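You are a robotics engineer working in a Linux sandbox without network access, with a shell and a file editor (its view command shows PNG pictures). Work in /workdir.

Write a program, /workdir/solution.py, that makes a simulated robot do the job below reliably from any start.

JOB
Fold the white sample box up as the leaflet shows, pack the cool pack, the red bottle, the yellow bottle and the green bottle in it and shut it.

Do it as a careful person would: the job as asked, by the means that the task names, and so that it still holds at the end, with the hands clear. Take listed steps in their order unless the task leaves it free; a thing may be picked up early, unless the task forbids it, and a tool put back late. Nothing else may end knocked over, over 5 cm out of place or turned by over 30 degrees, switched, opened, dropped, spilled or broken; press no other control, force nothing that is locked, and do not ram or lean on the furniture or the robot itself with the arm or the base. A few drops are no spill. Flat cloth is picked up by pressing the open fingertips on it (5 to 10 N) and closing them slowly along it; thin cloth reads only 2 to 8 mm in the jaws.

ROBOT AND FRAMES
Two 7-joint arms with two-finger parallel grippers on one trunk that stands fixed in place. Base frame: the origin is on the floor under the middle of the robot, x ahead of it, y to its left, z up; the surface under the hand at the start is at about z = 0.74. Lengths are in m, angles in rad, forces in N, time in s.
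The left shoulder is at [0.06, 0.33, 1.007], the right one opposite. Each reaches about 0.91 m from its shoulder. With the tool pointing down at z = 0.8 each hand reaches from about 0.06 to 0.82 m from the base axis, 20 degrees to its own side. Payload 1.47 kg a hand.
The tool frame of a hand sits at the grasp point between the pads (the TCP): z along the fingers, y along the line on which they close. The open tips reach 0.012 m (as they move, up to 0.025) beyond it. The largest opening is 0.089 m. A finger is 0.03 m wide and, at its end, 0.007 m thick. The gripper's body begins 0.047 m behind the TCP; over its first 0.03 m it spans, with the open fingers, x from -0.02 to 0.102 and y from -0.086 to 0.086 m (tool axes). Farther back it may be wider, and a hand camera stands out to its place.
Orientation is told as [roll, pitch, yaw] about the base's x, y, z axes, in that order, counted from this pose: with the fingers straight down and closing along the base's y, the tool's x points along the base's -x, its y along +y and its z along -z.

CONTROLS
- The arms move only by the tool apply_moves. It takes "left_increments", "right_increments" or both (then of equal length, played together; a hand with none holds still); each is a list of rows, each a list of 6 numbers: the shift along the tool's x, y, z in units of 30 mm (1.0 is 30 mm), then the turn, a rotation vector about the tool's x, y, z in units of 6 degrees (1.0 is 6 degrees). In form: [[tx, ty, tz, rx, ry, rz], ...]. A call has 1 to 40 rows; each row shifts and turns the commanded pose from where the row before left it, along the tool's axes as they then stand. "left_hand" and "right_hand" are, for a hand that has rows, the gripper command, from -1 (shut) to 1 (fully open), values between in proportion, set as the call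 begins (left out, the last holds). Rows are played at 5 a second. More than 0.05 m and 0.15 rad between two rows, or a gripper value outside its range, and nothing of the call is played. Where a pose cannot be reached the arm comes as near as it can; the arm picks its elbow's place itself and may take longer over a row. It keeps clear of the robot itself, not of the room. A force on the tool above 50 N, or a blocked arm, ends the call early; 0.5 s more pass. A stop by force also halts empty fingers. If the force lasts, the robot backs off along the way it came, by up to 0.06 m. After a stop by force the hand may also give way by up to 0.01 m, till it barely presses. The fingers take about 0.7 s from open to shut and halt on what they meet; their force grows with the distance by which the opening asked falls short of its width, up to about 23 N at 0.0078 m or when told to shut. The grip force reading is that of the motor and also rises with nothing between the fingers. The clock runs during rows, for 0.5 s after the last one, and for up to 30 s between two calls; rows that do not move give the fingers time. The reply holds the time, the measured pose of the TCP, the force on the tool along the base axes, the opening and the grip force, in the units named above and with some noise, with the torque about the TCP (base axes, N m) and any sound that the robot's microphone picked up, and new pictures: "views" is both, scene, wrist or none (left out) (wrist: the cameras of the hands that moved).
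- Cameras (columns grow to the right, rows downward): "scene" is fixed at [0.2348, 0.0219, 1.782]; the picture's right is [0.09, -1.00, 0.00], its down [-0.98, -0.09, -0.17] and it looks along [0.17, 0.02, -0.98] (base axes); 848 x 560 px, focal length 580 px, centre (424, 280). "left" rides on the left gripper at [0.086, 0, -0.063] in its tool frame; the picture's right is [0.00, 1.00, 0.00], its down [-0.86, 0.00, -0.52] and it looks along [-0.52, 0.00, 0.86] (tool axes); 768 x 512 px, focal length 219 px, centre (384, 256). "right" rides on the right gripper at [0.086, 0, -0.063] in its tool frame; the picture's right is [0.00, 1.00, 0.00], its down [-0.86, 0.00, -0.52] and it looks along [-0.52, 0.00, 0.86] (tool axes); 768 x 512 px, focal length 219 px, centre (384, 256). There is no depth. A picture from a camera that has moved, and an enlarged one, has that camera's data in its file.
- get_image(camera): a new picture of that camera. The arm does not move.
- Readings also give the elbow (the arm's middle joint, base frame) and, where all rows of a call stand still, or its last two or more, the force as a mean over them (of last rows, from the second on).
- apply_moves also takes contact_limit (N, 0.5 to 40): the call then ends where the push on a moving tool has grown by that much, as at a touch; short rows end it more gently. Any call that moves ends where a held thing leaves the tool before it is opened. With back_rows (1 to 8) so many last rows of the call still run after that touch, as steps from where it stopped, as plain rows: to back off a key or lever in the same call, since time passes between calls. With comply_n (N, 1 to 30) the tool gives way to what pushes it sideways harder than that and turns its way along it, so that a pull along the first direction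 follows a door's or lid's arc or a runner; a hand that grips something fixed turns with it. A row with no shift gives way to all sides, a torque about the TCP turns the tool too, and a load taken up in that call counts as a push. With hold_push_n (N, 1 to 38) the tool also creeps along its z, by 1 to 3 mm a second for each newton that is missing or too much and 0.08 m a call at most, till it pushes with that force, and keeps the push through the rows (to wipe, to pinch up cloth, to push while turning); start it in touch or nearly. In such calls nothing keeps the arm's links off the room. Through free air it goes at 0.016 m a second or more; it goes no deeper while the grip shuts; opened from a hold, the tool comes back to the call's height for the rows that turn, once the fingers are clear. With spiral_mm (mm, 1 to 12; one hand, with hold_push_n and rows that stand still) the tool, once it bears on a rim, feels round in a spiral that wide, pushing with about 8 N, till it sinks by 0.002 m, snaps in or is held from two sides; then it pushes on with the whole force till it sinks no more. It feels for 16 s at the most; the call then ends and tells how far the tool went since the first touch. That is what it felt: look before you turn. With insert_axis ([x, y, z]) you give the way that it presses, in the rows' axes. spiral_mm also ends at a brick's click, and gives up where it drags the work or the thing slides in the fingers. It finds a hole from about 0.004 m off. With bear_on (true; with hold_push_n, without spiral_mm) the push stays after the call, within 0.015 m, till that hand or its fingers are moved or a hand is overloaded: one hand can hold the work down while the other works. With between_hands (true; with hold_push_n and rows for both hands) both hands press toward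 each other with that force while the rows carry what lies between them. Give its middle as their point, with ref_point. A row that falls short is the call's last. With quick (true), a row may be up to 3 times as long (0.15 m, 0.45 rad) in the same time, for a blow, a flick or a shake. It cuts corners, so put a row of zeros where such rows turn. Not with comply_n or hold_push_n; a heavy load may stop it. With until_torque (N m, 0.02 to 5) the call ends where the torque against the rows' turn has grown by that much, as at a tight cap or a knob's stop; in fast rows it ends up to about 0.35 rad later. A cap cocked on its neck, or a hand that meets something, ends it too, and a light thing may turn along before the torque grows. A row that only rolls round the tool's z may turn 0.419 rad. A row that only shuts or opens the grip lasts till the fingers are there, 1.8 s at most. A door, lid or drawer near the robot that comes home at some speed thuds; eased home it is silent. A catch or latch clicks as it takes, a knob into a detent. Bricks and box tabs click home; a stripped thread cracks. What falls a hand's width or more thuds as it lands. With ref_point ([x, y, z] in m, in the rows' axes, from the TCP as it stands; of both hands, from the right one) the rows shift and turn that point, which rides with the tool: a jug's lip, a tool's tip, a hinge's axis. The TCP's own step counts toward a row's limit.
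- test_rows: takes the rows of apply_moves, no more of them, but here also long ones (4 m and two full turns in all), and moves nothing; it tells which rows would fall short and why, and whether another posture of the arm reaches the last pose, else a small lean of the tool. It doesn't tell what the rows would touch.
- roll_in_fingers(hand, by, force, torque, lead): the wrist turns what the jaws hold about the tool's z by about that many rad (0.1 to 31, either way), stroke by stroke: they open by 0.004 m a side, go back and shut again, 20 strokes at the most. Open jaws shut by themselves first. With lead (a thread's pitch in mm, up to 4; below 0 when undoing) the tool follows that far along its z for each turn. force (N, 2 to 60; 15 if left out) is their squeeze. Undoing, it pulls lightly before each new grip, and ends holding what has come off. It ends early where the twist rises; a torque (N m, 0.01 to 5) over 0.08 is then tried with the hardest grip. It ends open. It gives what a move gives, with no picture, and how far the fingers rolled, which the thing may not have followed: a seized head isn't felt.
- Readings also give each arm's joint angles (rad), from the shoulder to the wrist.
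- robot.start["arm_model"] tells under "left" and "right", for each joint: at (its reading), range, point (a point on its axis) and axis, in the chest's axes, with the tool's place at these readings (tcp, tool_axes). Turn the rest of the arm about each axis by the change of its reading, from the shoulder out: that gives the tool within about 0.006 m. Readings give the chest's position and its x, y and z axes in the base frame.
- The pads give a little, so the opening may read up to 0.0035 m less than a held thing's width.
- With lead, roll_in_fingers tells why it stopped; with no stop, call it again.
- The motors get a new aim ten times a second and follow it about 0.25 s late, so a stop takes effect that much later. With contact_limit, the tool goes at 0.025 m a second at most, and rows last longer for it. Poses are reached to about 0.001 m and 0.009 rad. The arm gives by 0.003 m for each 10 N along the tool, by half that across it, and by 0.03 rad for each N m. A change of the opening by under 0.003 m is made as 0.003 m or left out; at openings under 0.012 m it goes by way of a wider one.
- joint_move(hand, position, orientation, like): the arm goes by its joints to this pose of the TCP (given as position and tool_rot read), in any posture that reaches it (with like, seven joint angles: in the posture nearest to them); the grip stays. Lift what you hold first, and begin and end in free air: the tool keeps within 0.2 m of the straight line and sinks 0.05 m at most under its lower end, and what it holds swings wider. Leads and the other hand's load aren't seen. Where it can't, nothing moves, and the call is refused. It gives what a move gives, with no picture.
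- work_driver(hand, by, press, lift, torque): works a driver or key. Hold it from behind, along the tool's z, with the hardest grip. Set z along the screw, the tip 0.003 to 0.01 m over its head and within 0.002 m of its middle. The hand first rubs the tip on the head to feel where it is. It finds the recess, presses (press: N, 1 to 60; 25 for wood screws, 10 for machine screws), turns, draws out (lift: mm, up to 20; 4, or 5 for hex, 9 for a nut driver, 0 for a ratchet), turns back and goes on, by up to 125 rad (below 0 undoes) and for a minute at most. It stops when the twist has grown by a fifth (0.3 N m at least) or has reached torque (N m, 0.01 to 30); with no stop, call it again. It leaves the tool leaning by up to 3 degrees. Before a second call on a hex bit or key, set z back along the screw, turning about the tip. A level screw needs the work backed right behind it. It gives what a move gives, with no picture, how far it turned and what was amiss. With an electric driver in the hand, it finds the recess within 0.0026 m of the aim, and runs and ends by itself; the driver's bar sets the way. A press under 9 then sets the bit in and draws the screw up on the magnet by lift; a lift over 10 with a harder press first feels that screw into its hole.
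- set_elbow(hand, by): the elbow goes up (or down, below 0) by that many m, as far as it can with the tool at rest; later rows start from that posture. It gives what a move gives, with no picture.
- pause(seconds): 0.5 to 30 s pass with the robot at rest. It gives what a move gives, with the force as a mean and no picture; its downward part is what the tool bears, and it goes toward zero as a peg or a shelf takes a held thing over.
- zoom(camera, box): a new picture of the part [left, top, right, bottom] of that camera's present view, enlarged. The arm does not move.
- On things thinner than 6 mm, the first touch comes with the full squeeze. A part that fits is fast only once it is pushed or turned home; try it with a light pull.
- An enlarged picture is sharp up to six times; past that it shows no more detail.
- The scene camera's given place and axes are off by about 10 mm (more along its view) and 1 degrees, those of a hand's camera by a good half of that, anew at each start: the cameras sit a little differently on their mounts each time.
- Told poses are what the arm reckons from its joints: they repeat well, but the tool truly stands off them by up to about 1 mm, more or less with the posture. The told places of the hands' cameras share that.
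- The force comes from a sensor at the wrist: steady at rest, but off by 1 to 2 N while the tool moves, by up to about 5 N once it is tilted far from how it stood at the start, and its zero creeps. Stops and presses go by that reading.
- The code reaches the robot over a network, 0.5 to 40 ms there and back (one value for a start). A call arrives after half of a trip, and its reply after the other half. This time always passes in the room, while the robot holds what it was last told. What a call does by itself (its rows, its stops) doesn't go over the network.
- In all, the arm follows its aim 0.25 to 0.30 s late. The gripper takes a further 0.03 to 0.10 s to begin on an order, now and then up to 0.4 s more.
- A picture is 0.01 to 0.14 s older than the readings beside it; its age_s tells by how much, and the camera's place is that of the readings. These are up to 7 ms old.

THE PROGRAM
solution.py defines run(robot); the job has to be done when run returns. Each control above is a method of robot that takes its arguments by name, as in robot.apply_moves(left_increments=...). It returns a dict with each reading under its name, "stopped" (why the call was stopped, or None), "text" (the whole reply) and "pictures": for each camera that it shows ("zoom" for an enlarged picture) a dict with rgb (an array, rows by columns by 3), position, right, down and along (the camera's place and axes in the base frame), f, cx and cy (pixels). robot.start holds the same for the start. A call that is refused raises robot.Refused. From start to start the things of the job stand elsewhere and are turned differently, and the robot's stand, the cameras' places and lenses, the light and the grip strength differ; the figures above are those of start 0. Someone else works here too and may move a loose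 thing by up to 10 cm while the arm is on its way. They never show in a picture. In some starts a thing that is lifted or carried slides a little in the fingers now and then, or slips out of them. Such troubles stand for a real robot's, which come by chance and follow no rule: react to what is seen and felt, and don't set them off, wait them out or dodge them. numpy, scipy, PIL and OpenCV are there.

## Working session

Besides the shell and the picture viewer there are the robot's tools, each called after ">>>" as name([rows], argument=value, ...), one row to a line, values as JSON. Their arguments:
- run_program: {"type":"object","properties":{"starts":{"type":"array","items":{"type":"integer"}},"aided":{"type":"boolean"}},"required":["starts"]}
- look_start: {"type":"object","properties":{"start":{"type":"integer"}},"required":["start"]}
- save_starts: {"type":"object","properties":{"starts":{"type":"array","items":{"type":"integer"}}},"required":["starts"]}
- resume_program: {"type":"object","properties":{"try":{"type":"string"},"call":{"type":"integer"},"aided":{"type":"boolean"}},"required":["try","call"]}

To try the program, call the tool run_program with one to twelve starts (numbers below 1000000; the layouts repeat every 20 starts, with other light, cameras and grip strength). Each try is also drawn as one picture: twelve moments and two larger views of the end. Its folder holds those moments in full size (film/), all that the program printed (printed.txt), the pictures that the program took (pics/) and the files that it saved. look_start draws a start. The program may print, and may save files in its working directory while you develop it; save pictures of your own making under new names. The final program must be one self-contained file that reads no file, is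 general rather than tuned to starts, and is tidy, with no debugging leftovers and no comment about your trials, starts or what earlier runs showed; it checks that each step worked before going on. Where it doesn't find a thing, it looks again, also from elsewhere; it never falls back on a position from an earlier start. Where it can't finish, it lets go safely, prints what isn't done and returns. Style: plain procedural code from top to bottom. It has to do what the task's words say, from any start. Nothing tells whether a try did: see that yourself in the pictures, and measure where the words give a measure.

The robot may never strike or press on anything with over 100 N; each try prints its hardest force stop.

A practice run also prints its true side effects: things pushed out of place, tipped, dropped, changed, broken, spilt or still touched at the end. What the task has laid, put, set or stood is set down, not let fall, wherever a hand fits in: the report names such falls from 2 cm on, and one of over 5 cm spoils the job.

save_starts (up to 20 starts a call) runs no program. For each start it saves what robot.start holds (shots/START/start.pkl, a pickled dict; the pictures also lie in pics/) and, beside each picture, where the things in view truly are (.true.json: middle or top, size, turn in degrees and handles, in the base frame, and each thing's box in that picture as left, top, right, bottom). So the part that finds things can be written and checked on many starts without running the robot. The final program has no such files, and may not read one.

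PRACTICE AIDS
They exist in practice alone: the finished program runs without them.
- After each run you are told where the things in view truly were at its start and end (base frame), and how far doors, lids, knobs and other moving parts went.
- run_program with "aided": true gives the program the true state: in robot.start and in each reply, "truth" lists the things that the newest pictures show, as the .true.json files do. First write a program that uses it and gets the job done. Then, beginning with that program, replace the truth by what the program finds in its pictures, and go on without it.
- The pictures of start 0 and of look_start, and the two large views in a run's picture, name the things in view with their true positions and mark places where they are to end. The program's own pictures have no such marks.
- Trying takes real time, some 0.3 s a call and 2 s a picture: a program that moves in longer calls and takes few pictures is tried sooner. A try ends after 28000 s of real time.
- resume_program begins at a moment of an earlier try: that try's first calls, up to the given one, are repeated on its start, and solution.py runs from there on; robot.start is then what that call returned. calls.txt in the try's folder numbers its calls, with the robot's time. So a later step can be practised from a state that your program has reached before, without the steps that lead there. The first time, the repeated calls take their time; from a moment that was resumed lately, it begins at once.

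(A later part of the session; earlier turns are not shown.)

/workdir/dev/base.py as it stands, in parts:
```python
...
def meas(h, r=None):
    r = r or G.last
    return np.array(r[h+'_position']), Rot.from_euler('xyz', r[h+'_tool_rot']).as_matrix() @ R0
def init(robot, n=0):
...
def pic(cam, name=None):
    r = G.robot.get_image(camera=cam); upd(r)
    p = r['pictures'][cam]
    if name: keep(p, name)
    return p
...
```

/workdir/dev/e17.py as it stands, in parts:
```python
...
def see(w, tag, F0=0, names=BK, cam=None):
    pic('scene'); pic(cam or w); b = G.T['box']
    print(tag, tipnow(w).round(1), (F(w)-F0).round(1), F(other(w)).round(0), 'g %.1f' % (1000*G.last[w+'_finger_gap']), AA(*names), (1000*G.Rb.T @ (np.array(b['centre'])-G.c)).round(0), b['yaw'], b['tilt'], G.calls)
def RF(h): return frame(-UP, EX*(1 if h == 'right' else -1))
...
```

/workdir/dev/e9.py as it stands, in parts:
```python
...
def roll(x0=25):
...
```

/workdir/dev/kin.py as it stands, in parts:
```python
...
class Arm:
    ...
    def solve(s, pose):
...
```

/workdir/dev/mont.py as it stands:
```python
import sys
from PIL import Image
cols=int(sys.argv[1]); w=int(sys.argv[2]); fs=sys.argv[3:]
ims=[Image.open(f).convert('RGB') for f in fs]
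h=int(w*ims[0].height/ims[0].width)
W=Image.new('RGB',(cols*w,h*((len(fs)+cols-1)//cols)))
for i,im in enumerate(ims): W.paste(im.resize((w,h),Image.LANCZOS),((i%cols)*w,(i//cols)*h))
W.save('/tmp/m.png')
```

View /tmp/m.png

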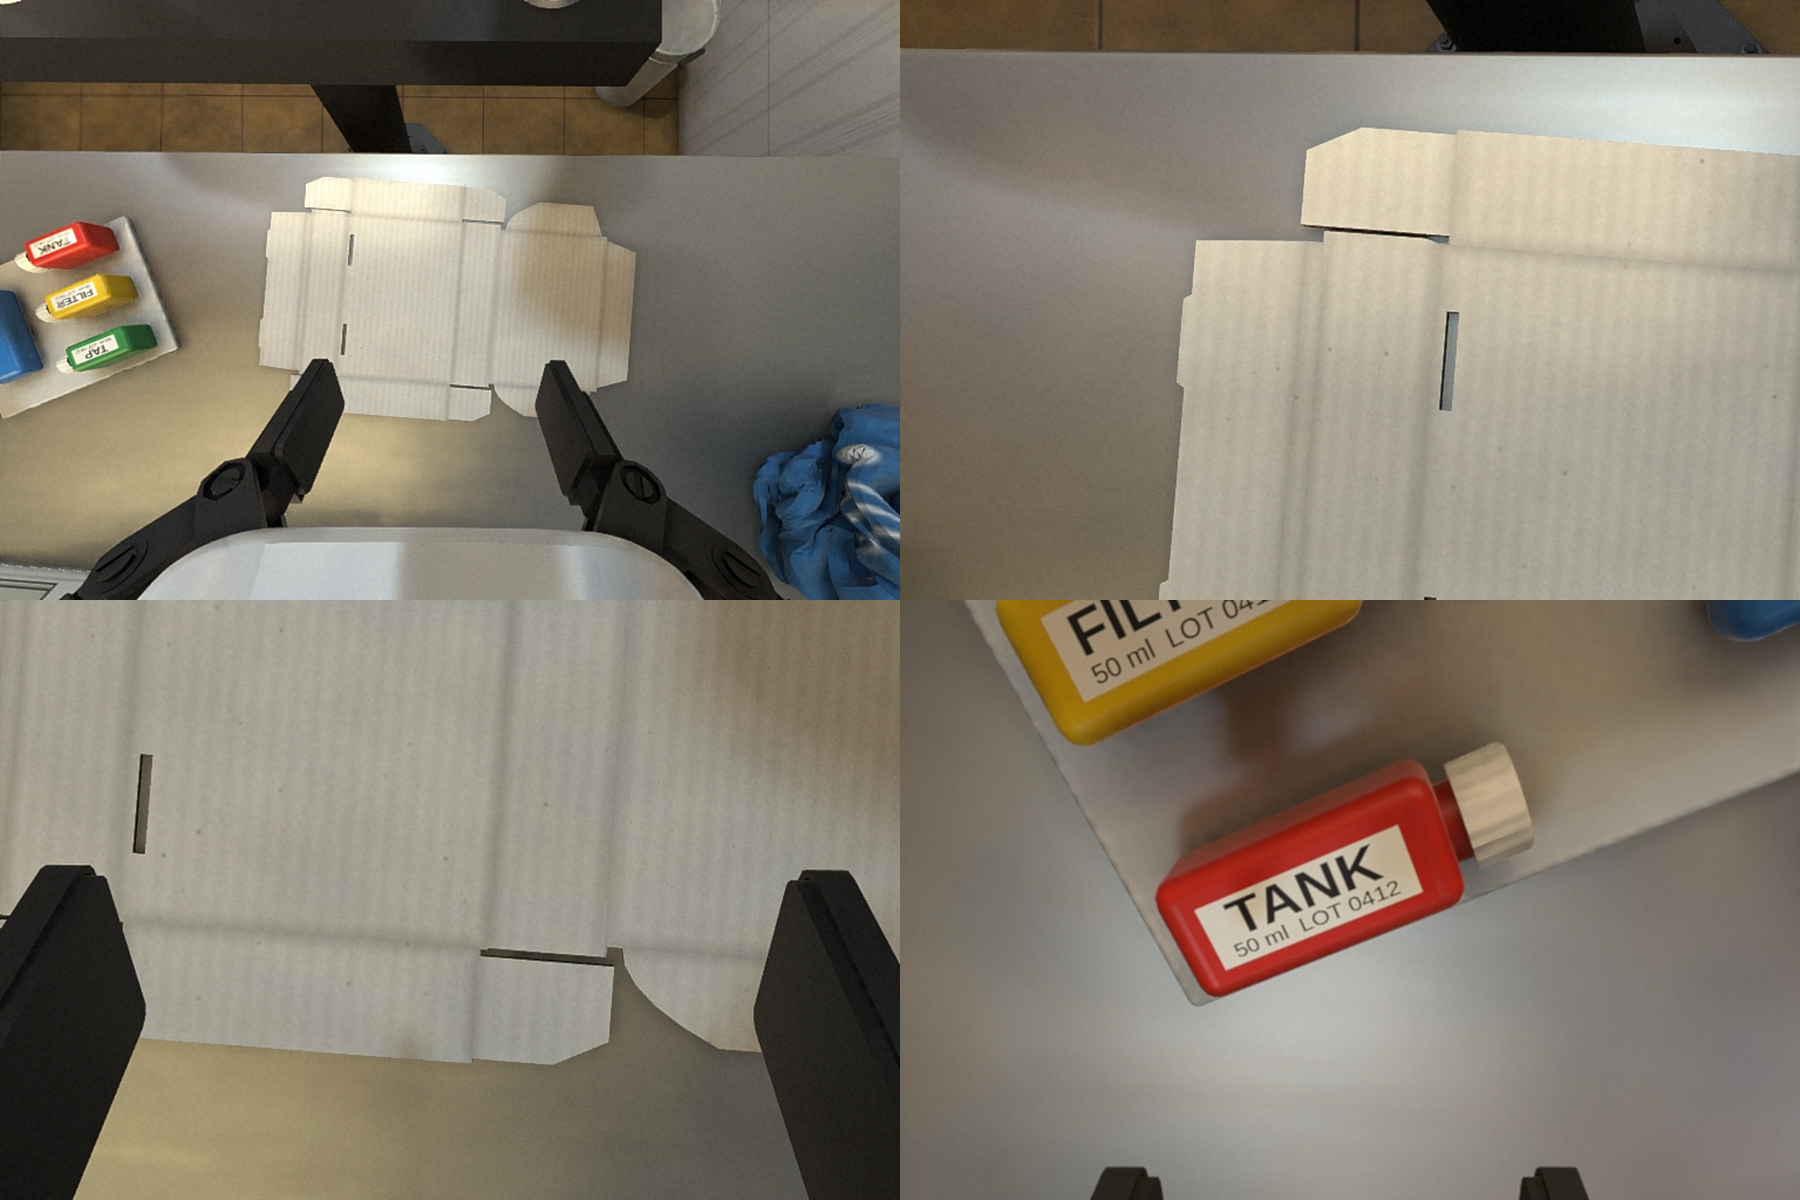

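```bash
mkdir -p /workdir/src /workdir/t; cd /workdir; cat > src/a_head.py <<'E'
"""Fold the sample box, pack the cool pack and the three bottles in it and shut it.

Lengths are in mm and angles in degrees, except where the robot is spoken to. Heights count from
the table. The box frame sits under the middle of the box's base: x across, y toward the lid.
"""
from types import SimpleNamespace

import cv2
import numpy as np
from scipy import ndimage, sparse
from scipy.optimize import least_squares
from scipy.sparse.csgraph import dijkstra
from scipy.spatial.transform import Rotation

HANDS = ('left', 'right')
EX, EY, UP = np.eye(3)
TOOL_DOWN = np.diag([-1.0, 1.0, -1.0])
OPEN = 88.8
CARD = 3.0

S = SimpleNamespace()


class Trouble(Exception):
    """A step could not be done."""


# ---------------------------------------------------------------- geometry

def vec(*values):
    return np.array(values, float)


def unit(v):
    return np.asarray(v, float) / np.linalg.norm(v, axis=-1, keepdims=True)


def cos(degrees):
    return np.cos(np.radians(degrees))


def sin(degrees):
    return np.sin(np.radians(degrees))


def wrap(degrees):
    return (degrees + 180) % 360 - 180


def turn(axis, degrees):
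    x, y, z = axis
    k = np.array([[0, -z, y], [z, 0, -x], [-y, x, 0]])
    return np.eye(3) + sin(degrees) * k + (1 - cos(degrees)) * k @ k


def axes(fingers, camera):
    """Tool axes from the way that the fingers point and the side that the camera is on."""
    z = unit(fingers)
    x = unit(camera - z * (z @ camera))
    return np.stack([x, np.cross(z, x), z], 1)


def tip_reach(gap):
    """How far the fingertips stand out beyond the TCP at this opening."""
    return np.sqrt(55 ** 2 - (gap / 2 - 9) ** 2) - 30.04


E
cat > src/b_model.py <<'E'
# ---------------------------------------------------------------- the box as hinged panels

def make_panels():
    """For each panel: its parent, a point of its crease, the way out from the crease, its outline
    on the flat blank and which sides of that outline are cut edges."""
    def across(*half):
        return [(-x, y) for x, y in reversed(half)] + list(half)

    panels = {
        'base': (None, (0, 0), (0, 1), across((96.5, -69), (96.5, 69)), ()),
        'front': ('base', (0, -69), (0, -1), across((97, -69), (97, -112.2)), ()),
        'top': ('front', (0, -112.2), (0, -1), across((93.5, -112.2), (93.5, -119)), ()),
        'inner': ('top', (0, -119), (0, -1), across((93.5, -119), (90.4, -159.3)), (0, 2)),
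        'back': ('base', (0, 69), (0, 1), across((96.5, 69), (96.5, 112)), (0, 2)),
        'lid': ('back', (0, 112), (0, 1), across((92, 112), (92, 240.3)), ()),
        'flap': ('lid', (0, 240.3), (0, 1), across((87.3, 240.3), (75.5, 274.5)), (0, 2, 3)),
    }
    for side, s in (('left', -1), ('right', 1)):
        def mirrored(*points):
            return [(s * x, y) for x, y in points]

        panels[side + ' side'] = ('base', (s * 96.5, 0), (s, 0), mirrored(
            (96.5, -65.8), (139.5, -65.8), (139.5, 65.8), (96.5, 65.8)), (1,))
        panels[side + ' front ear'] = (side + ' side', (0, -65.8), (0, -1), mirrored(
            (99.3, -65.8), (137.8, -65.8), (137.8, -101), (128.2, -120.5), (99.3, -120.5)), (1, 2, 3))
        panels[side + ' back ear'] = (side + ' side', (0, 65.8), (0, 1), mirrored(
            (99.3, 65.8), (137.8, 65.8), (137.8, 95.6), (128.5, 115), (99.3, 115)), (1, 2, 3))
        panels[side + ' wing'] = ('lid', (s * 92, 0), (s, 0), mirrored(
            (92, 118.3), (98.8, 119.8), (106.4, 124.3), (112.7, 132.4), (127, 156.5), (127, 220),
            (92, 233.3)), (2, 3, 4, 5))
        panels[side + ' tab'] = ('inner', (0, -159.3), (0, -1), mirrored(
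            (36, -159.3), (70.5, -159.3), (70.5, -162), (36, -162)), (2,))
    return panels


def make_rims():
    """Points along both rims of every cut edge: panel, place, direction, way out and face."""
    rims = []
    for index, (_, _, _, outline, cuts) in enumerate(PANELS.values()):
        corners = np.array([(x, y, CARD / 2) for x, y in outline])
        for side in cuts:
            a, b = corners[side], corners[(side + 1) % len(corners)]
            along = unit(b - a)
            out = np.cross(along, UP)
            out *= np.sign(out @ (a - corners.mean(0)))
            count = int(np.linalg.norm(b - a) / 4)
            for share in (np.arange(count) + 1) / (count + 1):
                for face in (UP, -UP):
                    rims.append((index, a + share * (b - a) + face * CARD / 2, along, out, face))
    return [np.array(column) for column in zip(*rims)]


PANELS = make_panels()
RIM_PANEL, *RIMS = make_rims()


def panel_frames(box):
    """Rotation and offset that take each panel from the flat blank to where it is on the table."""
    frames = {}
    for name, (parent, crease, out, _, _) in PANELS.items():
        if parent is None:
            frames[name] = turn(UP, box['yaw']), vec(box['x'], box['y'], 0)
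            continue
        rot, offset = frames[parent]
        fold = turn((out[1], -out[0], 0), box.get(name, 0))
        pivot = vec(*crease, CARD / 2)
        frames[name] = rot @ fold, rot @ (pivot - fold @ pivot) + offset
    return frames


def placed_rims(box):
    rots, offsets = (np.array(part)[RIM_PANEL] for part in zip(*panel_frames(box).values()))
    point, along, out, face = (np.einsum('nij,nj->ni', rots, v) for v in RIMS)
    return point + offsets, along, out, face


def hidden_by_card(box, points, eye):
    hidden = np.zeros(len(points), bool)
    for index, (name, (rot, offset)) in enumerate(panel_frames(box).items()):
        local = (points - offset) @ rot
        ray = unit((eye - points) @ rot)
        distance = (CARD / 2 - local[:, 2]) / (ray[:, 2] + 1e-9)
        hit = local[:, :2] + distance[:, None] * ray[:, :2]
        corners = np.array(PANELS[name][3], float)
        sides = np.roll(corners, -1, 0) - corners
        way = hit[:, None] - corners
        cross = sides[:, 0] * way[..., 1] - sides[:, 1] * way[..., 0]
        hidden |= (distance > 2) & (RIM_PANEL != index) & ((cross > 0).all(1) | (cross < 0).all(1))
    return hidden


E
cat > src/c_vision.py <<'E'
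# ---------------------------------------------------------------- pictures

def camera(view, mounts=None):
    """Place and axes of a view's camera, corrected for how it truly sits on its mount."""
    error = [(mounts or S.mounts)[view.hand, k] for k in range(6)]
    return (view.position - UP * S.table + view.axes @ error[:3],
            view.axes @ Rotation.from_rotvec(np.radians(error[3:])).as_matrix())


def project(view, points, mounts=None):
    eye, rot = camera(view, mounts)
    local = (points - eye) @ rot
    return view.centre + view.f * local[..., :2] / np.maximum(local[..., 2:], 1)


def on_plane(view, pixels, height):
    eye, rot = camera(view)
    rays = np.concatenate([(pixels - view.centre) / view.f, np.ones_like(pixels[..., :1])], -1) @ rot.T
    return eye + rays * (height - eye[2]) / np.minimum(rays[..., 2:], -1e-3)


def sample(image, pixels):
    """The image at these pixels, 0 outside it."""
    pixels = np.asarray(pixels, np.float32) - 0.5
    grid = pixels.reshape(len(pixels), -1, 2)
    return cv2.remap(image, grid, None, cv2.INTER_LINEAR).reshape(pixels.shape[:-1] + image.shape[2:])


def hand_balls(reply, hand):
    """Balls (middle, radius) that together cover a hand and its wrist."""
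    gap = 1000 * reply[hand + '_finger_gap']
    tip = tip_reach(gap)
    balls = [((x, s * (gap / 2 + 5), tip - back), 10)
             for s in (-1, 1) for x in (-11, 0, 11) for back in range(4, 50, 9)]
    balls += [((0, s * (gap / 2 + 10 + share * (36 - gap / 2)), tip - 48 - 20 * share), 19)
              for s in (-1, 1) for share in (0, 0.5, 1)]
    balls += [((0, y, -70), 30) for y in (-40, -20, 0, 20, 40)]
    balls += [((x, 0, z), 50) for x, z in ((0, -100), (55, -100), (0, -150), (0, -200), (0, -250))]
    position, rot = read_pose(reply, hand)
    return [(position + rot @ middle, radius) for middle, radius in balls]


def make_view(reply, hand, key=None):
    """A hand camera's picture, with a mask of the part that the hands leave clear."""
    picture = reply['pictures'][key or hand]
    rgb = np.asarray(picture['rgb'])
    view = SimpleNamespace(
        hand=hand, rgb=rgb, f=picture['f'], centre=vec(picture['cx'], picture['cy']),
        position=1000 * np.array(picture['position']),
        axes=np.stack([picture['right'], picture['down'], picture['along']], 1),
        light=np.log(cv2.GaussianBlur(rgb.astype(np.float32), (0, 0), 0.6) + 25))
    eye, rot = camera(view)
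    rows, columns = np.mgrid[2:rgb.shape[0]:4, 2:rgb.shape[1]:4]
    rays = unit(np.dstack([columns - view.centre[0], rows - view.centre[1], np.full(rows.shape, view.f)]))
    clear = rays[..., 1] < 0.78 * rays[..., 2]
    for owner in HANDS:
        for middle, radius in hand_balls(reply, owner)[:-5 if owner == hand else None]:
            way = (middle - eye) @ rot
            clear &= rays @ way < np.sqrt(max(way @ way - (radius + S.mount_doubt) ** 2, 0))
    clear[[0, -1]] = clear[:, [0, -1]] = False
    view.clear = cv2.resize(clear.astype(np.float32), rgb.shape[1::-1])
    return view


# ---------------------------------------------------------------- finding the box

def rims_in_view(view, box, mounts=None):
    """The rim points that a view shows, and for each the way in the picture across its edge and
    whether the dark cut face shows on that side."""
    point, along, out, face = placed_rims(box)
    eye, _ = camera(view, mounts)
    sight = unit(eye - point)
    pixel = project(view, point, mounts)
    across = unit(project(view, point + along, mounts) - pixel + 1e-9)[:, ::-1] * (1, -1)
    width = ((project(view, point - face * CARD, mounts) - pixel) * across).sum(1)
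    across *= np.where(width < 0, -1, 1)[:, None]
    dark = ((sight * out).sum(1) > 0) & (abs(width) > 0.7)
    shown = dark | ((sight * face).sum(1) > 0)
    shown &= (abs((sight * along).sum(1)) < 0.93) & ~hidden_by_card(box, point, eye)
    return shown, pixel, across, dark


def edge_maps(view, slack):
    """For eight directions, how clearly an edge of that direction lies within slack pixels."""
    gx, gy = (cv2.Sobel(view.light, -1, *order) / 8 for order in ((1, 0), (0, 1)))
    xx, yy, xy = (cv2.GaussianBlur((a * b).mean(2), (0, 0), 1.0) for a, b in ((gx, gx), (gy, gy), (gx, gy)))
    energy = np.hypot(xx - yy, 2 * xy)
    strength = np.clip((np.sqrt(energy) - 0.012) / 0.03, 0, 1) * view.clear
    direction = np.arctan2(2 * xy, xx - yy)
    disc = cv2.getStructuringElement(cv2.MORPH_ELLIPSE, (2 * slack + 1, 2 * slack + 1))
    maps = np.array([cv2.GaussianBlur(cv2.dilate(
        strength * np.maximum(np.cos(direction - np.float32(k * np.pi / 4)), 0) ** 2, disc), (0, 0), slack / 2)
        for k in range(8)])
    return maps - 0.8 * maps.mean(0)


def edge_score(view, maps, points, along):
    """The summed edge evidence for each set of points, which run in these directions."""
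    pixel = project(view, points)
    way = project(view, points + along) - pixel
    kind = np.round(np.arctan2(way[..., 0], -way[..., 1]) * 8 / np.pi).astype(int) % 8
    column, row = np.clip(pixel, 0, np.array(maps.shape[:0:-1]) - 1).astype(int).T
    return maps[kind, row.T, column.T].sum(-1)


def search_box(views, box, spread, turning, step):
    """The likeliest places of a box of this shape, up to spread and turning away from its own."""
    maps = [edge_maps(view, max(2, round(0.7 * step * view.f / camera(view)[0][2]))) for view in views]
    shown = np.any([rims_in_view(view, box)[0] for view in views], 0)
    keep = np.flatnonzero(shown & (RIMS[3][:, 2] > 0) | shown & ~np.roll(shown, 1))[::3]
    points, along = (part[keep] for part in placed_rims(box)[:2])
    pivot = points.mean(0) * (1, 1, 0)
    shifts = np.arange(-spread, spread + 1, step)
    shifts = np.stack(np.meshgrid(shifts, shifts, [0], indexing='ij'), -1).reshape(-1, 1, 3)
    turns = np.arange(-turning, turning + 0.1, step / 2.5)
    scores = np.array([sum(edge_score(view, m, (points - pivot) @ turn(UP, t).T + pivot + shifts,
                                      along @ turn(UP, t).T) for view, m in zip(views, maps)) for t in turns])
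    cube = scores.reshape(len(turns), *[round(len(shifts) ** 0.5)] * 2)
    peaks = np.flatnonzero(cube == ndimage.maximum_filter(cube, 5))
    for peak in peaks[np.argsort(-scores.flat[peaks])][:4]:
        t, shift = turns[peak // len(shifts)], shifts[peak % len(shifts), 0]
        x, y, _ = turn(UP, t) @ (vec(box['x'], box['y'], 0) - pivot) + pivot + shift
        yield dict(box, x=x, y=y, yaw=wrap(box['yaw'] + t))


def match_edges(view, box, mounts, reach):
    """For each rim point in view, the likeliest edge within reach pixels across it."""
    shown, pixel, across, dark = rims_in_view(view, box, mounts)
    index = np.flatnonzero(shown & (sample(view.clear, pixel) > 0.99))
    if not len(index):
        return index, pixel[index], across[index], np.zeros(0)
    pixel, across, dark = pixel[index], across[index], dark[index]
    steps = np.arange(-reach - 1, reach + 1.1, 0.5)
    strip = pixel[:, None, None] + steps[:, None, None] * across[:, None, None]
    strip = strip + np.arange(-2, 3)[:, None] * (across[:, ::-1] * (1, -1))[:, None, None]
    profile = sample(view.light, strip).mean(2)
    slope, steps = profile[:, 2:] - profile[:, :-2], steps[1:-1]
    strength = np.where(dark[:, None], -slope.mean(2), np.sqrt((slope ** 2).mean(2)))
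    strength[sample(view.clear, strip[:, 1:-1, 2]) < 0.99] = 0
    left, middle, right = strength[:, :-2], strength[:, 1:-1], strength[:, 2:]
    merit = (middle >= left) * (middle > right) * np.sqrt(np.maximum(middle - 0.012, 0))
    merit *= np.exp(-(steps[1:-1] / reach) ** 2)
    best = np.arange(len(index)), merit.argmax(1)
    fine = 0.25 * (left - right)[best] / np.minimum((left - 2 * middle + right)[best], -1e-6)
    found = pixel + across * (steps[1:-1][best[1]] + np.clip(fine, -0.5, 0.5))[:, None]
    return index, found, across, (merit[best] > 0) * np.clip((middle[best] - 0.012) / 0.03, 0, 1)


def fit_box(views, box, doubt, reaches=(8, 6, 4, 3, 2, 2)):
    """Move the box's place, its folds or the cameras' mounts, each as far as its doubt suggests,
    till the rims lie on the pictures' edges. 'seen' tells which share of them then do."""
    prior = {**S.mounts, **box}
    keys, spread = list(doubt), np.array(list(doubt.values()), float)

    def varied(change):
        return {**prior, **{k: prior.get(k, 0) + c for k, c in zip(keys, change * spread)}}

    def misses(change):
        state = varied(change)
        points = placed_rims(state)[0]
        return np.concatenate([((project(view, points[index], state) - found) * across).sum(1)
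                               for view, (index, found, across, _) in zip(views, matches)])

    change = np.zeros(len(keys))
    for reach in reaches:
        matches = [match_edges(view, varied(change), varied(change), reach) for view in views]
        strength = np.concatenate([match[3] for match in matches])
        miss = misses(change)
        slopes = np.array([(misses(change + 1e-3 * e) - miss) / 1e-3 for e in np.eye(len(keys))]).T
        step = np.zeros(len(keys))
        for _ in range(8):
            weight = 0.5 * strength / (1 + ((miss + slopes @ step) / (0.35 * reach)) ** 2) ** 2
            step = -np.linalg.solve(slopes.T * weight @ slopes + np.eye(len(keys)),
                                    slopes.T * weight @ miss + change)
        change = change + step
    state = varied(change)
    good = strength * (abs(misses(change)) < 1)
    panel = RIM_PANEL[np.concatenate([match[0] for match in matches])]
    state['seen'] = good.sum() / max(len(good), 60)
    state['evidence'] = dict(zip(PANELS, np.bincount(panel, good, len(PANELS))))
    return state


E
cat > src/d_motion.py <<'E'
def read_pose(reply, hand):
    rot = Rotation.from_euler('xyz', reply[hand + '_tool_rot']).as_matrix() @ TOOL_DOWN
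    return 1000 * np.array(reply[hand + '_position']) - UP * S.table, rot


E
cat > t/lib.py <<'E'
import glob, json, pickle, time, numpy as np
from PIL import Image
exec(''.join(open(f).read() for f in sorted(glob.glob('/workdir/src/[a-y]_*.py'))))
np.set_printoptions(precision=2, suppress=True, linewidth=170)
def reset():
    S.table = 740.0; S.mounts = {(h, k): 0.0 for h in HANDS for k in range(6)}; S.mount_doubt = 5
reset()
def truth(n):
    T = {}
    for c in ('scene', 'left', 'right'):
        for t in json.load(open(f'/workdir/shots/{n}/pics/000_{c}.true.json'))['things']: T[t['name']] = t
    return T
def start(n): return pickle.load(open(f'/workdir/shots/{n}/start.pkl', 'rb'))
def draw(view, box, name, k=2, crop=True):
    im = cv2.resize(view.rgb, None, fx=k, fy=k, interpolation=cv2.INTER_CUBIC)
    m = cv2.resize(view.clear, None, fx=k, fy=k) < 0.5
    im[m] = im[m]*[0.6, 0.6, 0.6]+[60, 0, 60]
    mounts = box if ('left', 0) in box else None
    idx, found, across, w = match_edges(view, box, mounts, 2)
    px = project(view, placed_rims(box)[0][idx], mounts)
    for p, f, a, s in zip(px, found, across, w):
        ok = s > 0.3 and abs((p-f) @ a) < 1
        cv2.circle(im, tuple(int(v) for v in ((p*k-0.5)*16).round()), 18, (0, 200, 0) if ok else (255, 0, 0), -1, cv2.LINE_AA, 4)
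    if crop and len(px):
        c = (px.min(0)+px.max(0))/2*k; r = max((px.max(0)-px.min(0))*[1, 1.5])*k/2+30
        Image.fromarray(im).crop((c[0]-r, c[1]-r/1.5, c[0]+r, c[1]+r/1.5)).save(name)
    else: Image.fromarray(im).save(name)
E
cat > t/t1.py <<'E'
exec(open('/workdir/t/lib.py').read())
for n in range(20):
    s = start(n); T = truth(n); b = T['white sample box']; t0 = time.time()
    v = make_view(s, 'left')
    res = []
    for c in search_box([v], dict(x=480, y=270, yaw=0), 240, 180, 12):
        d = dict(x=20, y=20, yaw=10); d.update({('left', k): 6 if k < 3 else 0.6 for k in range(6)})
        res.append(fit_box([v], c, d))
    r = max(res, key=lambda r: r['seen'])
    print(n, np.array([q['seen'] for q in res]), np.array([r['x']-1000*b['centre'][0], r['y']-1000*b['centre'][1], wrap(r['yaw']-b['yaw'])]), np.array([r['left', k] for k in range(6)]), '%.1fs' % (time.time()-t0), {k: T['box leaflet'][k] for k in ('centre', 'yaw', 'size')} if 'box leaflet' in T else None)
    draw(v, r, f'/tmp/d{n}.png', 3)
E
python3 t/t1.py
```

```text
0 [0.91 0.24 0.56 0.22] [ 6.02 -7.07  0.47] [-0.09  2.37 -4.25  0.26 -0.21 -0.13] 1.6s None
1 [1.   0.58 0.29 0.41] [ 3.87  2.75 -0.16] [ 0.55 -1.25  2.47  0.59 -0.54 -0.33] 1.6s None
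2 [0.93 0.53 0.27 0.41] [ 3.42 -0.31  0.14] [ 0.11  2.46 -3.93 -0.25 -0.05 -0.04] 1.6s None
3 [0.91 0.28 0.3  0.25] [-1.75 -0.65  0.31] [-0.26 -3.03  5.21 -0.06 -0.41 -0.24] 1.6s None
4 [0.85 0.53 0.27 0.33] [ 6.77  1.08 -0.56] [ 0.17  3.37 -4.69  0.81 -0.   -0.01] 1.5s None
5 [0.94 0.28 0.26 0.26] [-0.27  1.49 -0.13] [ 0.14 -0.35  0.96  0.06  0.26  0.15] 1.6s None
6 [0.98 0.32 0.4  0.4 ] [ 5.69 -6.34 -0.16] [ 0.4   1.81 -3.32 -0.12 -0.42 -0.27] 1.6s None
7 [1.   0.36 0.53 0.39] [-3.98  4.15  0.61] [ 0.27 -0.24  0.27 -0.26 -0.48 -0.31] 1.5s None
8 [0.98 0.35 0.5  0.28] [-2.74 -0.44  0.02] [-0.57 -1.25  1.55 -0.38  0.05  0.05] 1.5s None
9 [0.94 0.33 0.46 0.58] [ 3.16 -6.37 -0.09] [-0.08 -0.42 -0.61  0.06 -0.04 -0.01] 1.4s {'centre': [0.785, -0.03, 0.873], 'yaw': -89.0, 'size': [0.42, 0.193, 0.265]}
10 [0.89 0.66 0.25 0.35] [-5.47 -0.04 -0.42] [-0.73  2.95 -5.6  -0.46  0.31  0.19] 1.4s {'centre': [0.817, -0.087, 0.873], 'yaw': -84.0, 'size': [0.42, 0.193, 0.265]}
11 [0.95 0.5  0.22 0.37] [ 6.32 -2.27  0.35] [ 0.16  1.26 -1.37  0.    0.05  0.01] 1.4s None
12 [0.99 0.29 0.49 0.27] [3.63 7.09 0.08] [-0.3   2.94 -4.91  0.21  0.25  0.18] 1.5s None
13 [0.97 0.68 0.3  0.47] [-0.72  4.3   0.51] [ 0.31  0.44 -1.07 -0.02  0.07  0.04] 1.5s None
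14 [0.94 0.21 0.56 0.19] [ 3.18  0.15 -0.97] [ 0.23 -2.42  4.19  0.17 -0.25 -0.16] 1.6s None
15 [1.   0.35 0.6  0.37] [-2.95 -1.99  0.52] [ 0.35 -6.27 10.14 -0.53 -0.03 -0.04] 1.6s None
16 [1.   0.35 0.57 0.24] [ 0.88  0.24 -0.21] [ 0.3   1.08 -2.81 -0.41 -0.26 -0.16] 1.5s {'centre': [0.864, -0.092, 0.873], 'yaw': -90.0, 'size': [0.42, 0.193, 0.265]}
17 [0.93 0.27 0.52 0.44] [-11.9   -3.03   0.53] [-0.14 -1.86  3.23 -0.65 -0.17 -0.11] 1.6s None
18 [0.95 0.72 0.31 0.5 ] [-3.42 -1.48 -0.23] [ 0.29  1.35 -3.14 -0.27 -0.07 -0.04] 1.5s {'centre': [0.78, 0.051, 0.873], 'yaw': -103.0, 'size': [0.42, 0.193, 0.265]}
19 [1.   0.34 0.57 0.33] [-0.96 -6.35 -0.46] [ 0.32  0.23  0.58  0.21 -0.08 -0.06] 1.5s None
```

```bash
cd /workdir; python3 dev/mont.py 2 900 /tmp/d4.png /tmp/d10.png /tmp/d0.png /tmp/d17.png
```

```text
(no output)
```

View /tmp/m.png

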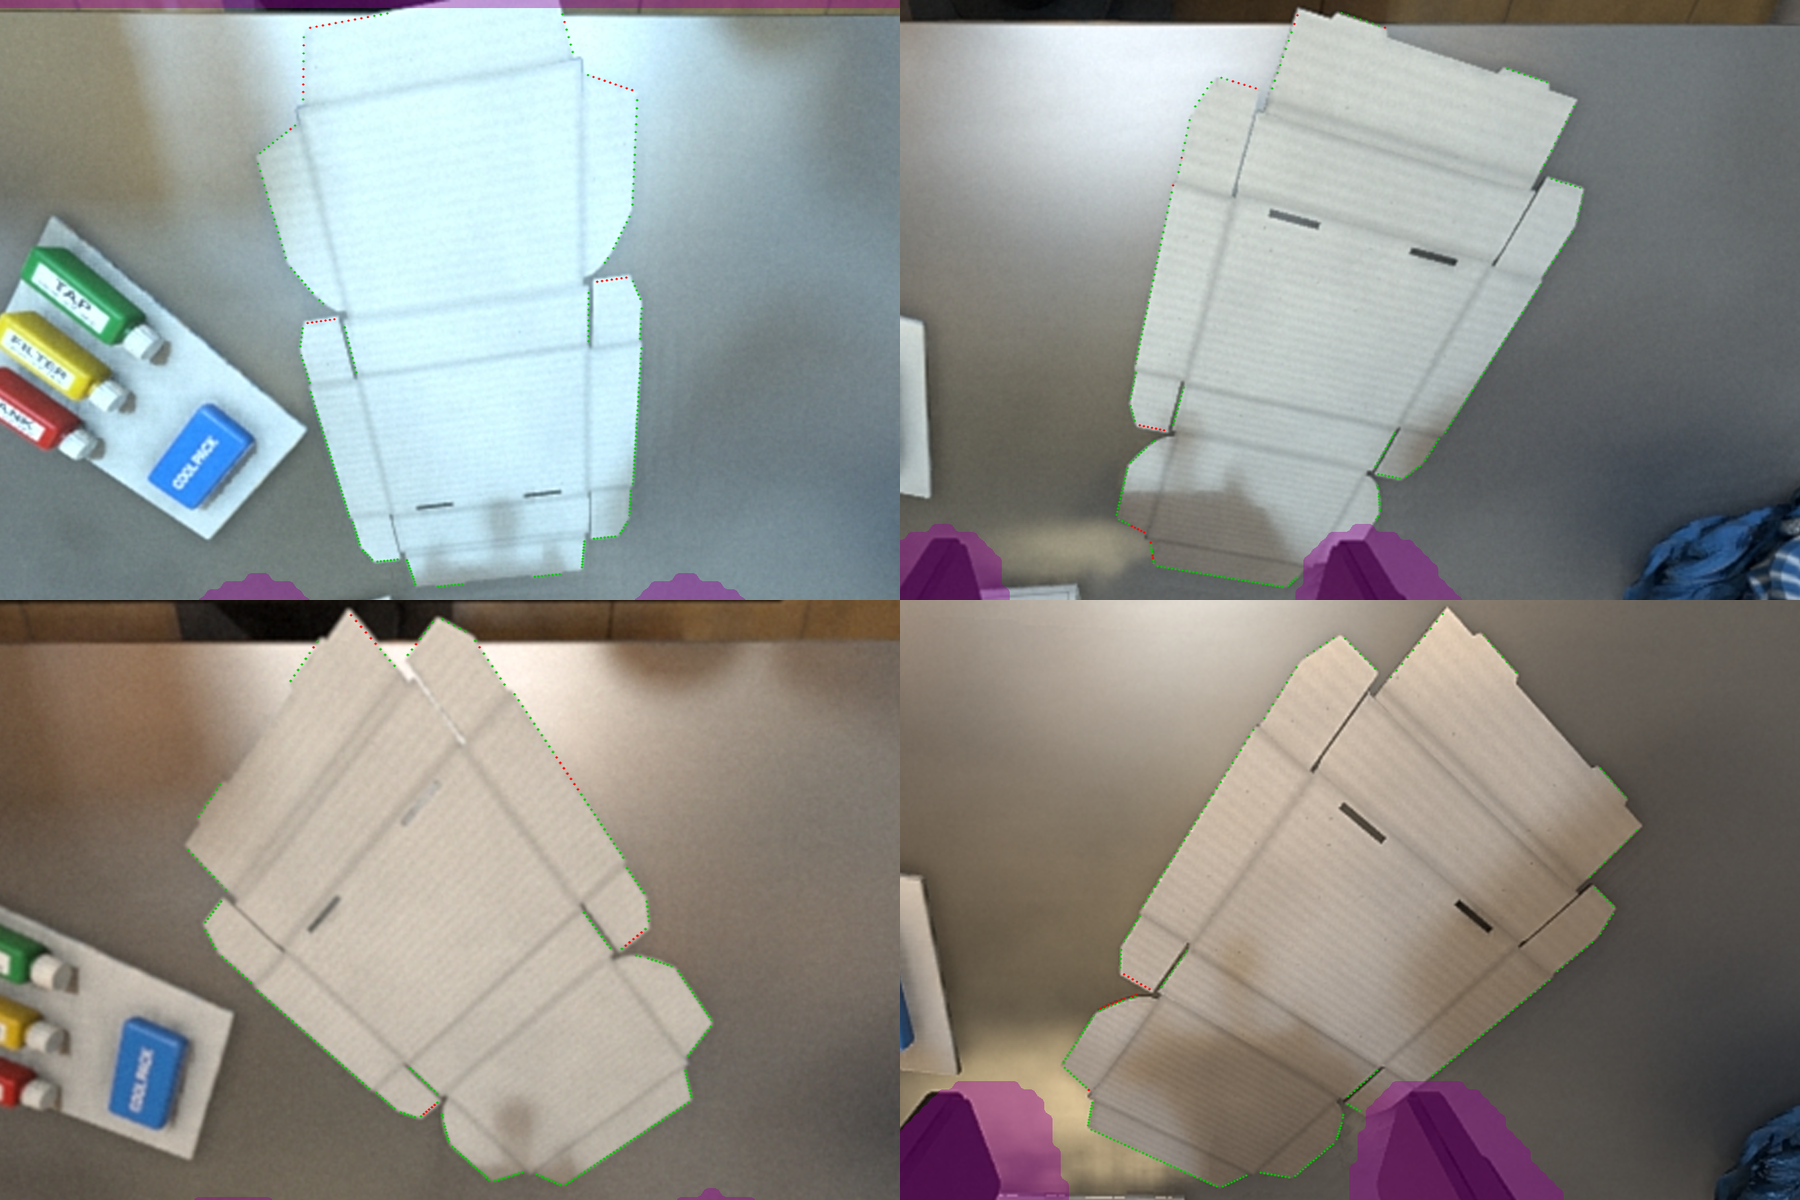

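```bash
cd /workdir; python3 - <<'E'
import re
s=open('src/b_model.py').read()
s=s.replace("""        'inner': ('top', (0, -119), (0, -1), across((93.5, -119), (90.4, -159.3)), (0, 2)),
""","""        'inner': ('top', (0, -119), (0, -1), across(
            (93.5, -119), (90.4, -159.3), (70.5, -159.31), (36, -159.32)), (2, 4, 7)),
""")
s=s.replace("""        panels[side + ' tab'] = ('inner', (0, -159.3), (0, -1), mirrored(
            (36, -159.3), (70.5, -159.3), (70.5, -162), (36, -162)), (2,))
""","")
open('src/b_model.py','w').write(s)
E
cat > t/t2.py <<'E'
exec(open('/workdir/t/lib.py').read())
import collections
acc = collections.defaultdict(list)
for n in range(20):
    s = start(n); T = truth(n); b = T['white sample box']
    v = make_view(s, 'left')
    d = dict(x=20, y=20, yaw=10); d.update({('left', k): 6 if k < 3 else 0.6 for k in range(6)})
    r = next(search_box([v], dict(x=1000*b['centre'][0], y=1000*b['centre'][1], yaw=b['yaw']), 24, 5, 6))
    r = fit_box([v], r, d)
    idx, found, across, w = match_edges(v, r, r, 3)
    P, A, O, Fc = placed_rims(r)
    px = project(v, P[idx], r); po = project(v, P[idx]+O[idx], r)
    sc = ((po-px)*across).sum(1); e = ((found-px)*across).sum(1)/sc
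    for i, ee, ww in zip(idx, e, w):
        if ww > 0.7 and RIMS[3][i][2] > 0: acc[(list(PANELS)[RIM_PANEL[i]], tuple(RIMS[2][i][:2].round(2).tolist()))].append(ee)
for k in sorted(acc): print(k, len(acc[k]), '%.2f %.2f' % (np.median(acc[k]), np.std(acc[k])))
E
python3 t/t2.py; grep -h -i "left the tool" runs/*/calls.txt runs/*/printed.txt | head -5; head -12 runs/042_start6/calls.txt; df -h /workdir | tail -1
```

```text
('back', (-1.0, 0.0)) 200 -0.17 0.42
('back', (1.0, 0.0)) 200 -0.51 1.07
('flap', (-0.95, 0.33)) 131 0.07 0.24
('flap', (0.0, 1.0)) 562 0.09 0.32
('flap', (0.95, 0.33)) 118 -0.14 0.40
('inner', (-1.0, -0.08)) 180 0.41 0.46
('inner', (-0.0, -1.0)) 321 0.04 0.29
('inner', (1.0, -0.08)) 183 0.29 0.65
('left back ear', (-1.0, -0.0)) 131 -0.20 0.19
('left back ear', (-0.9, 0.43)) 90 -0.09 0.34
('left back ear', (-0.0, 1.0)) 135 1.49 0.47
('left front ear', (-1.0, 0.0)) 150 -0.16 0.18
('left front ear', (-0.9, -0.44)) 90 -0.23 0.32
('left front ear', (0.0, -1.0)) 126 0.63 0.54
('left side', (-1.0, -0.0)) 564 -0.02 0.15
('left wing', (-1.0, -0.0)) 255 -0.09 0.19
('left wing', (-0.86, -0.51)) 126 0.37 0.39
('left wing', (-0.79, -0.61)) 36 -0.11 0.43
('left wing', (-0.36, 0.93)) 140 0.08 0.36
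('right back ear', (0.0, 1.0)) 136 1.43 0.48
('right back ear', (0.9, 0.43)) 97 -0.05 0.43
('right back ear', (1.0, 0.0)) 137 -0.27 0.37
('right front ear', (-0.0, -1.0)) 121 0.68 0.55
('right front ear', (0.9, -0.44)) 92 -0.26 0.29
('right front ear', (1.0, -0.0)) 145 -0.22 0.33
('right side', (1.0, 0.0)) 609 -0.02 0.39
('right wing', (0.36, 0.93)) 128 0.12 1.11
('right wing', (0.79, -0.61)) 38 -0.20 0.40
('right wing', (0.86, -0.51)) 126 0.41 0.44
('right wing', (1.0, 0.0)) 245 -0.04 0.46
STOP stopped in row 6 (right hand): the held thing left the tool; the commanded pose is now the measured one
STOP stopped in row 3 (right hand): the held thing left the tool; the commanded pose is now the measured one
STOP stopped in row 1 (right hand): the held thing left the tool; the commanded pose is now the measured one
STOP stopped in row 3 (right hand): the held thing left the tool; the commanded pose is now the measured one
STOP stopped in row 3 (right hand): the held thing left the tool; the commanded pose is now the measured one
1 0.1 s get_image
2 3.7 s joint_move
3 5.3 s apply_moves
4 7.2 s apply_moves
5 9.8 s apply_moves
6 12.4 s apply_moves
7 15.0 s apply_moves
8 16.0 s apply_moves
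9 16.0 s get_image
10 16.1 s get_image
11 19.6 s apply_moves
12 23.2 s joint_move
/dev/vda        252G  2.2G   80G   3% /
```

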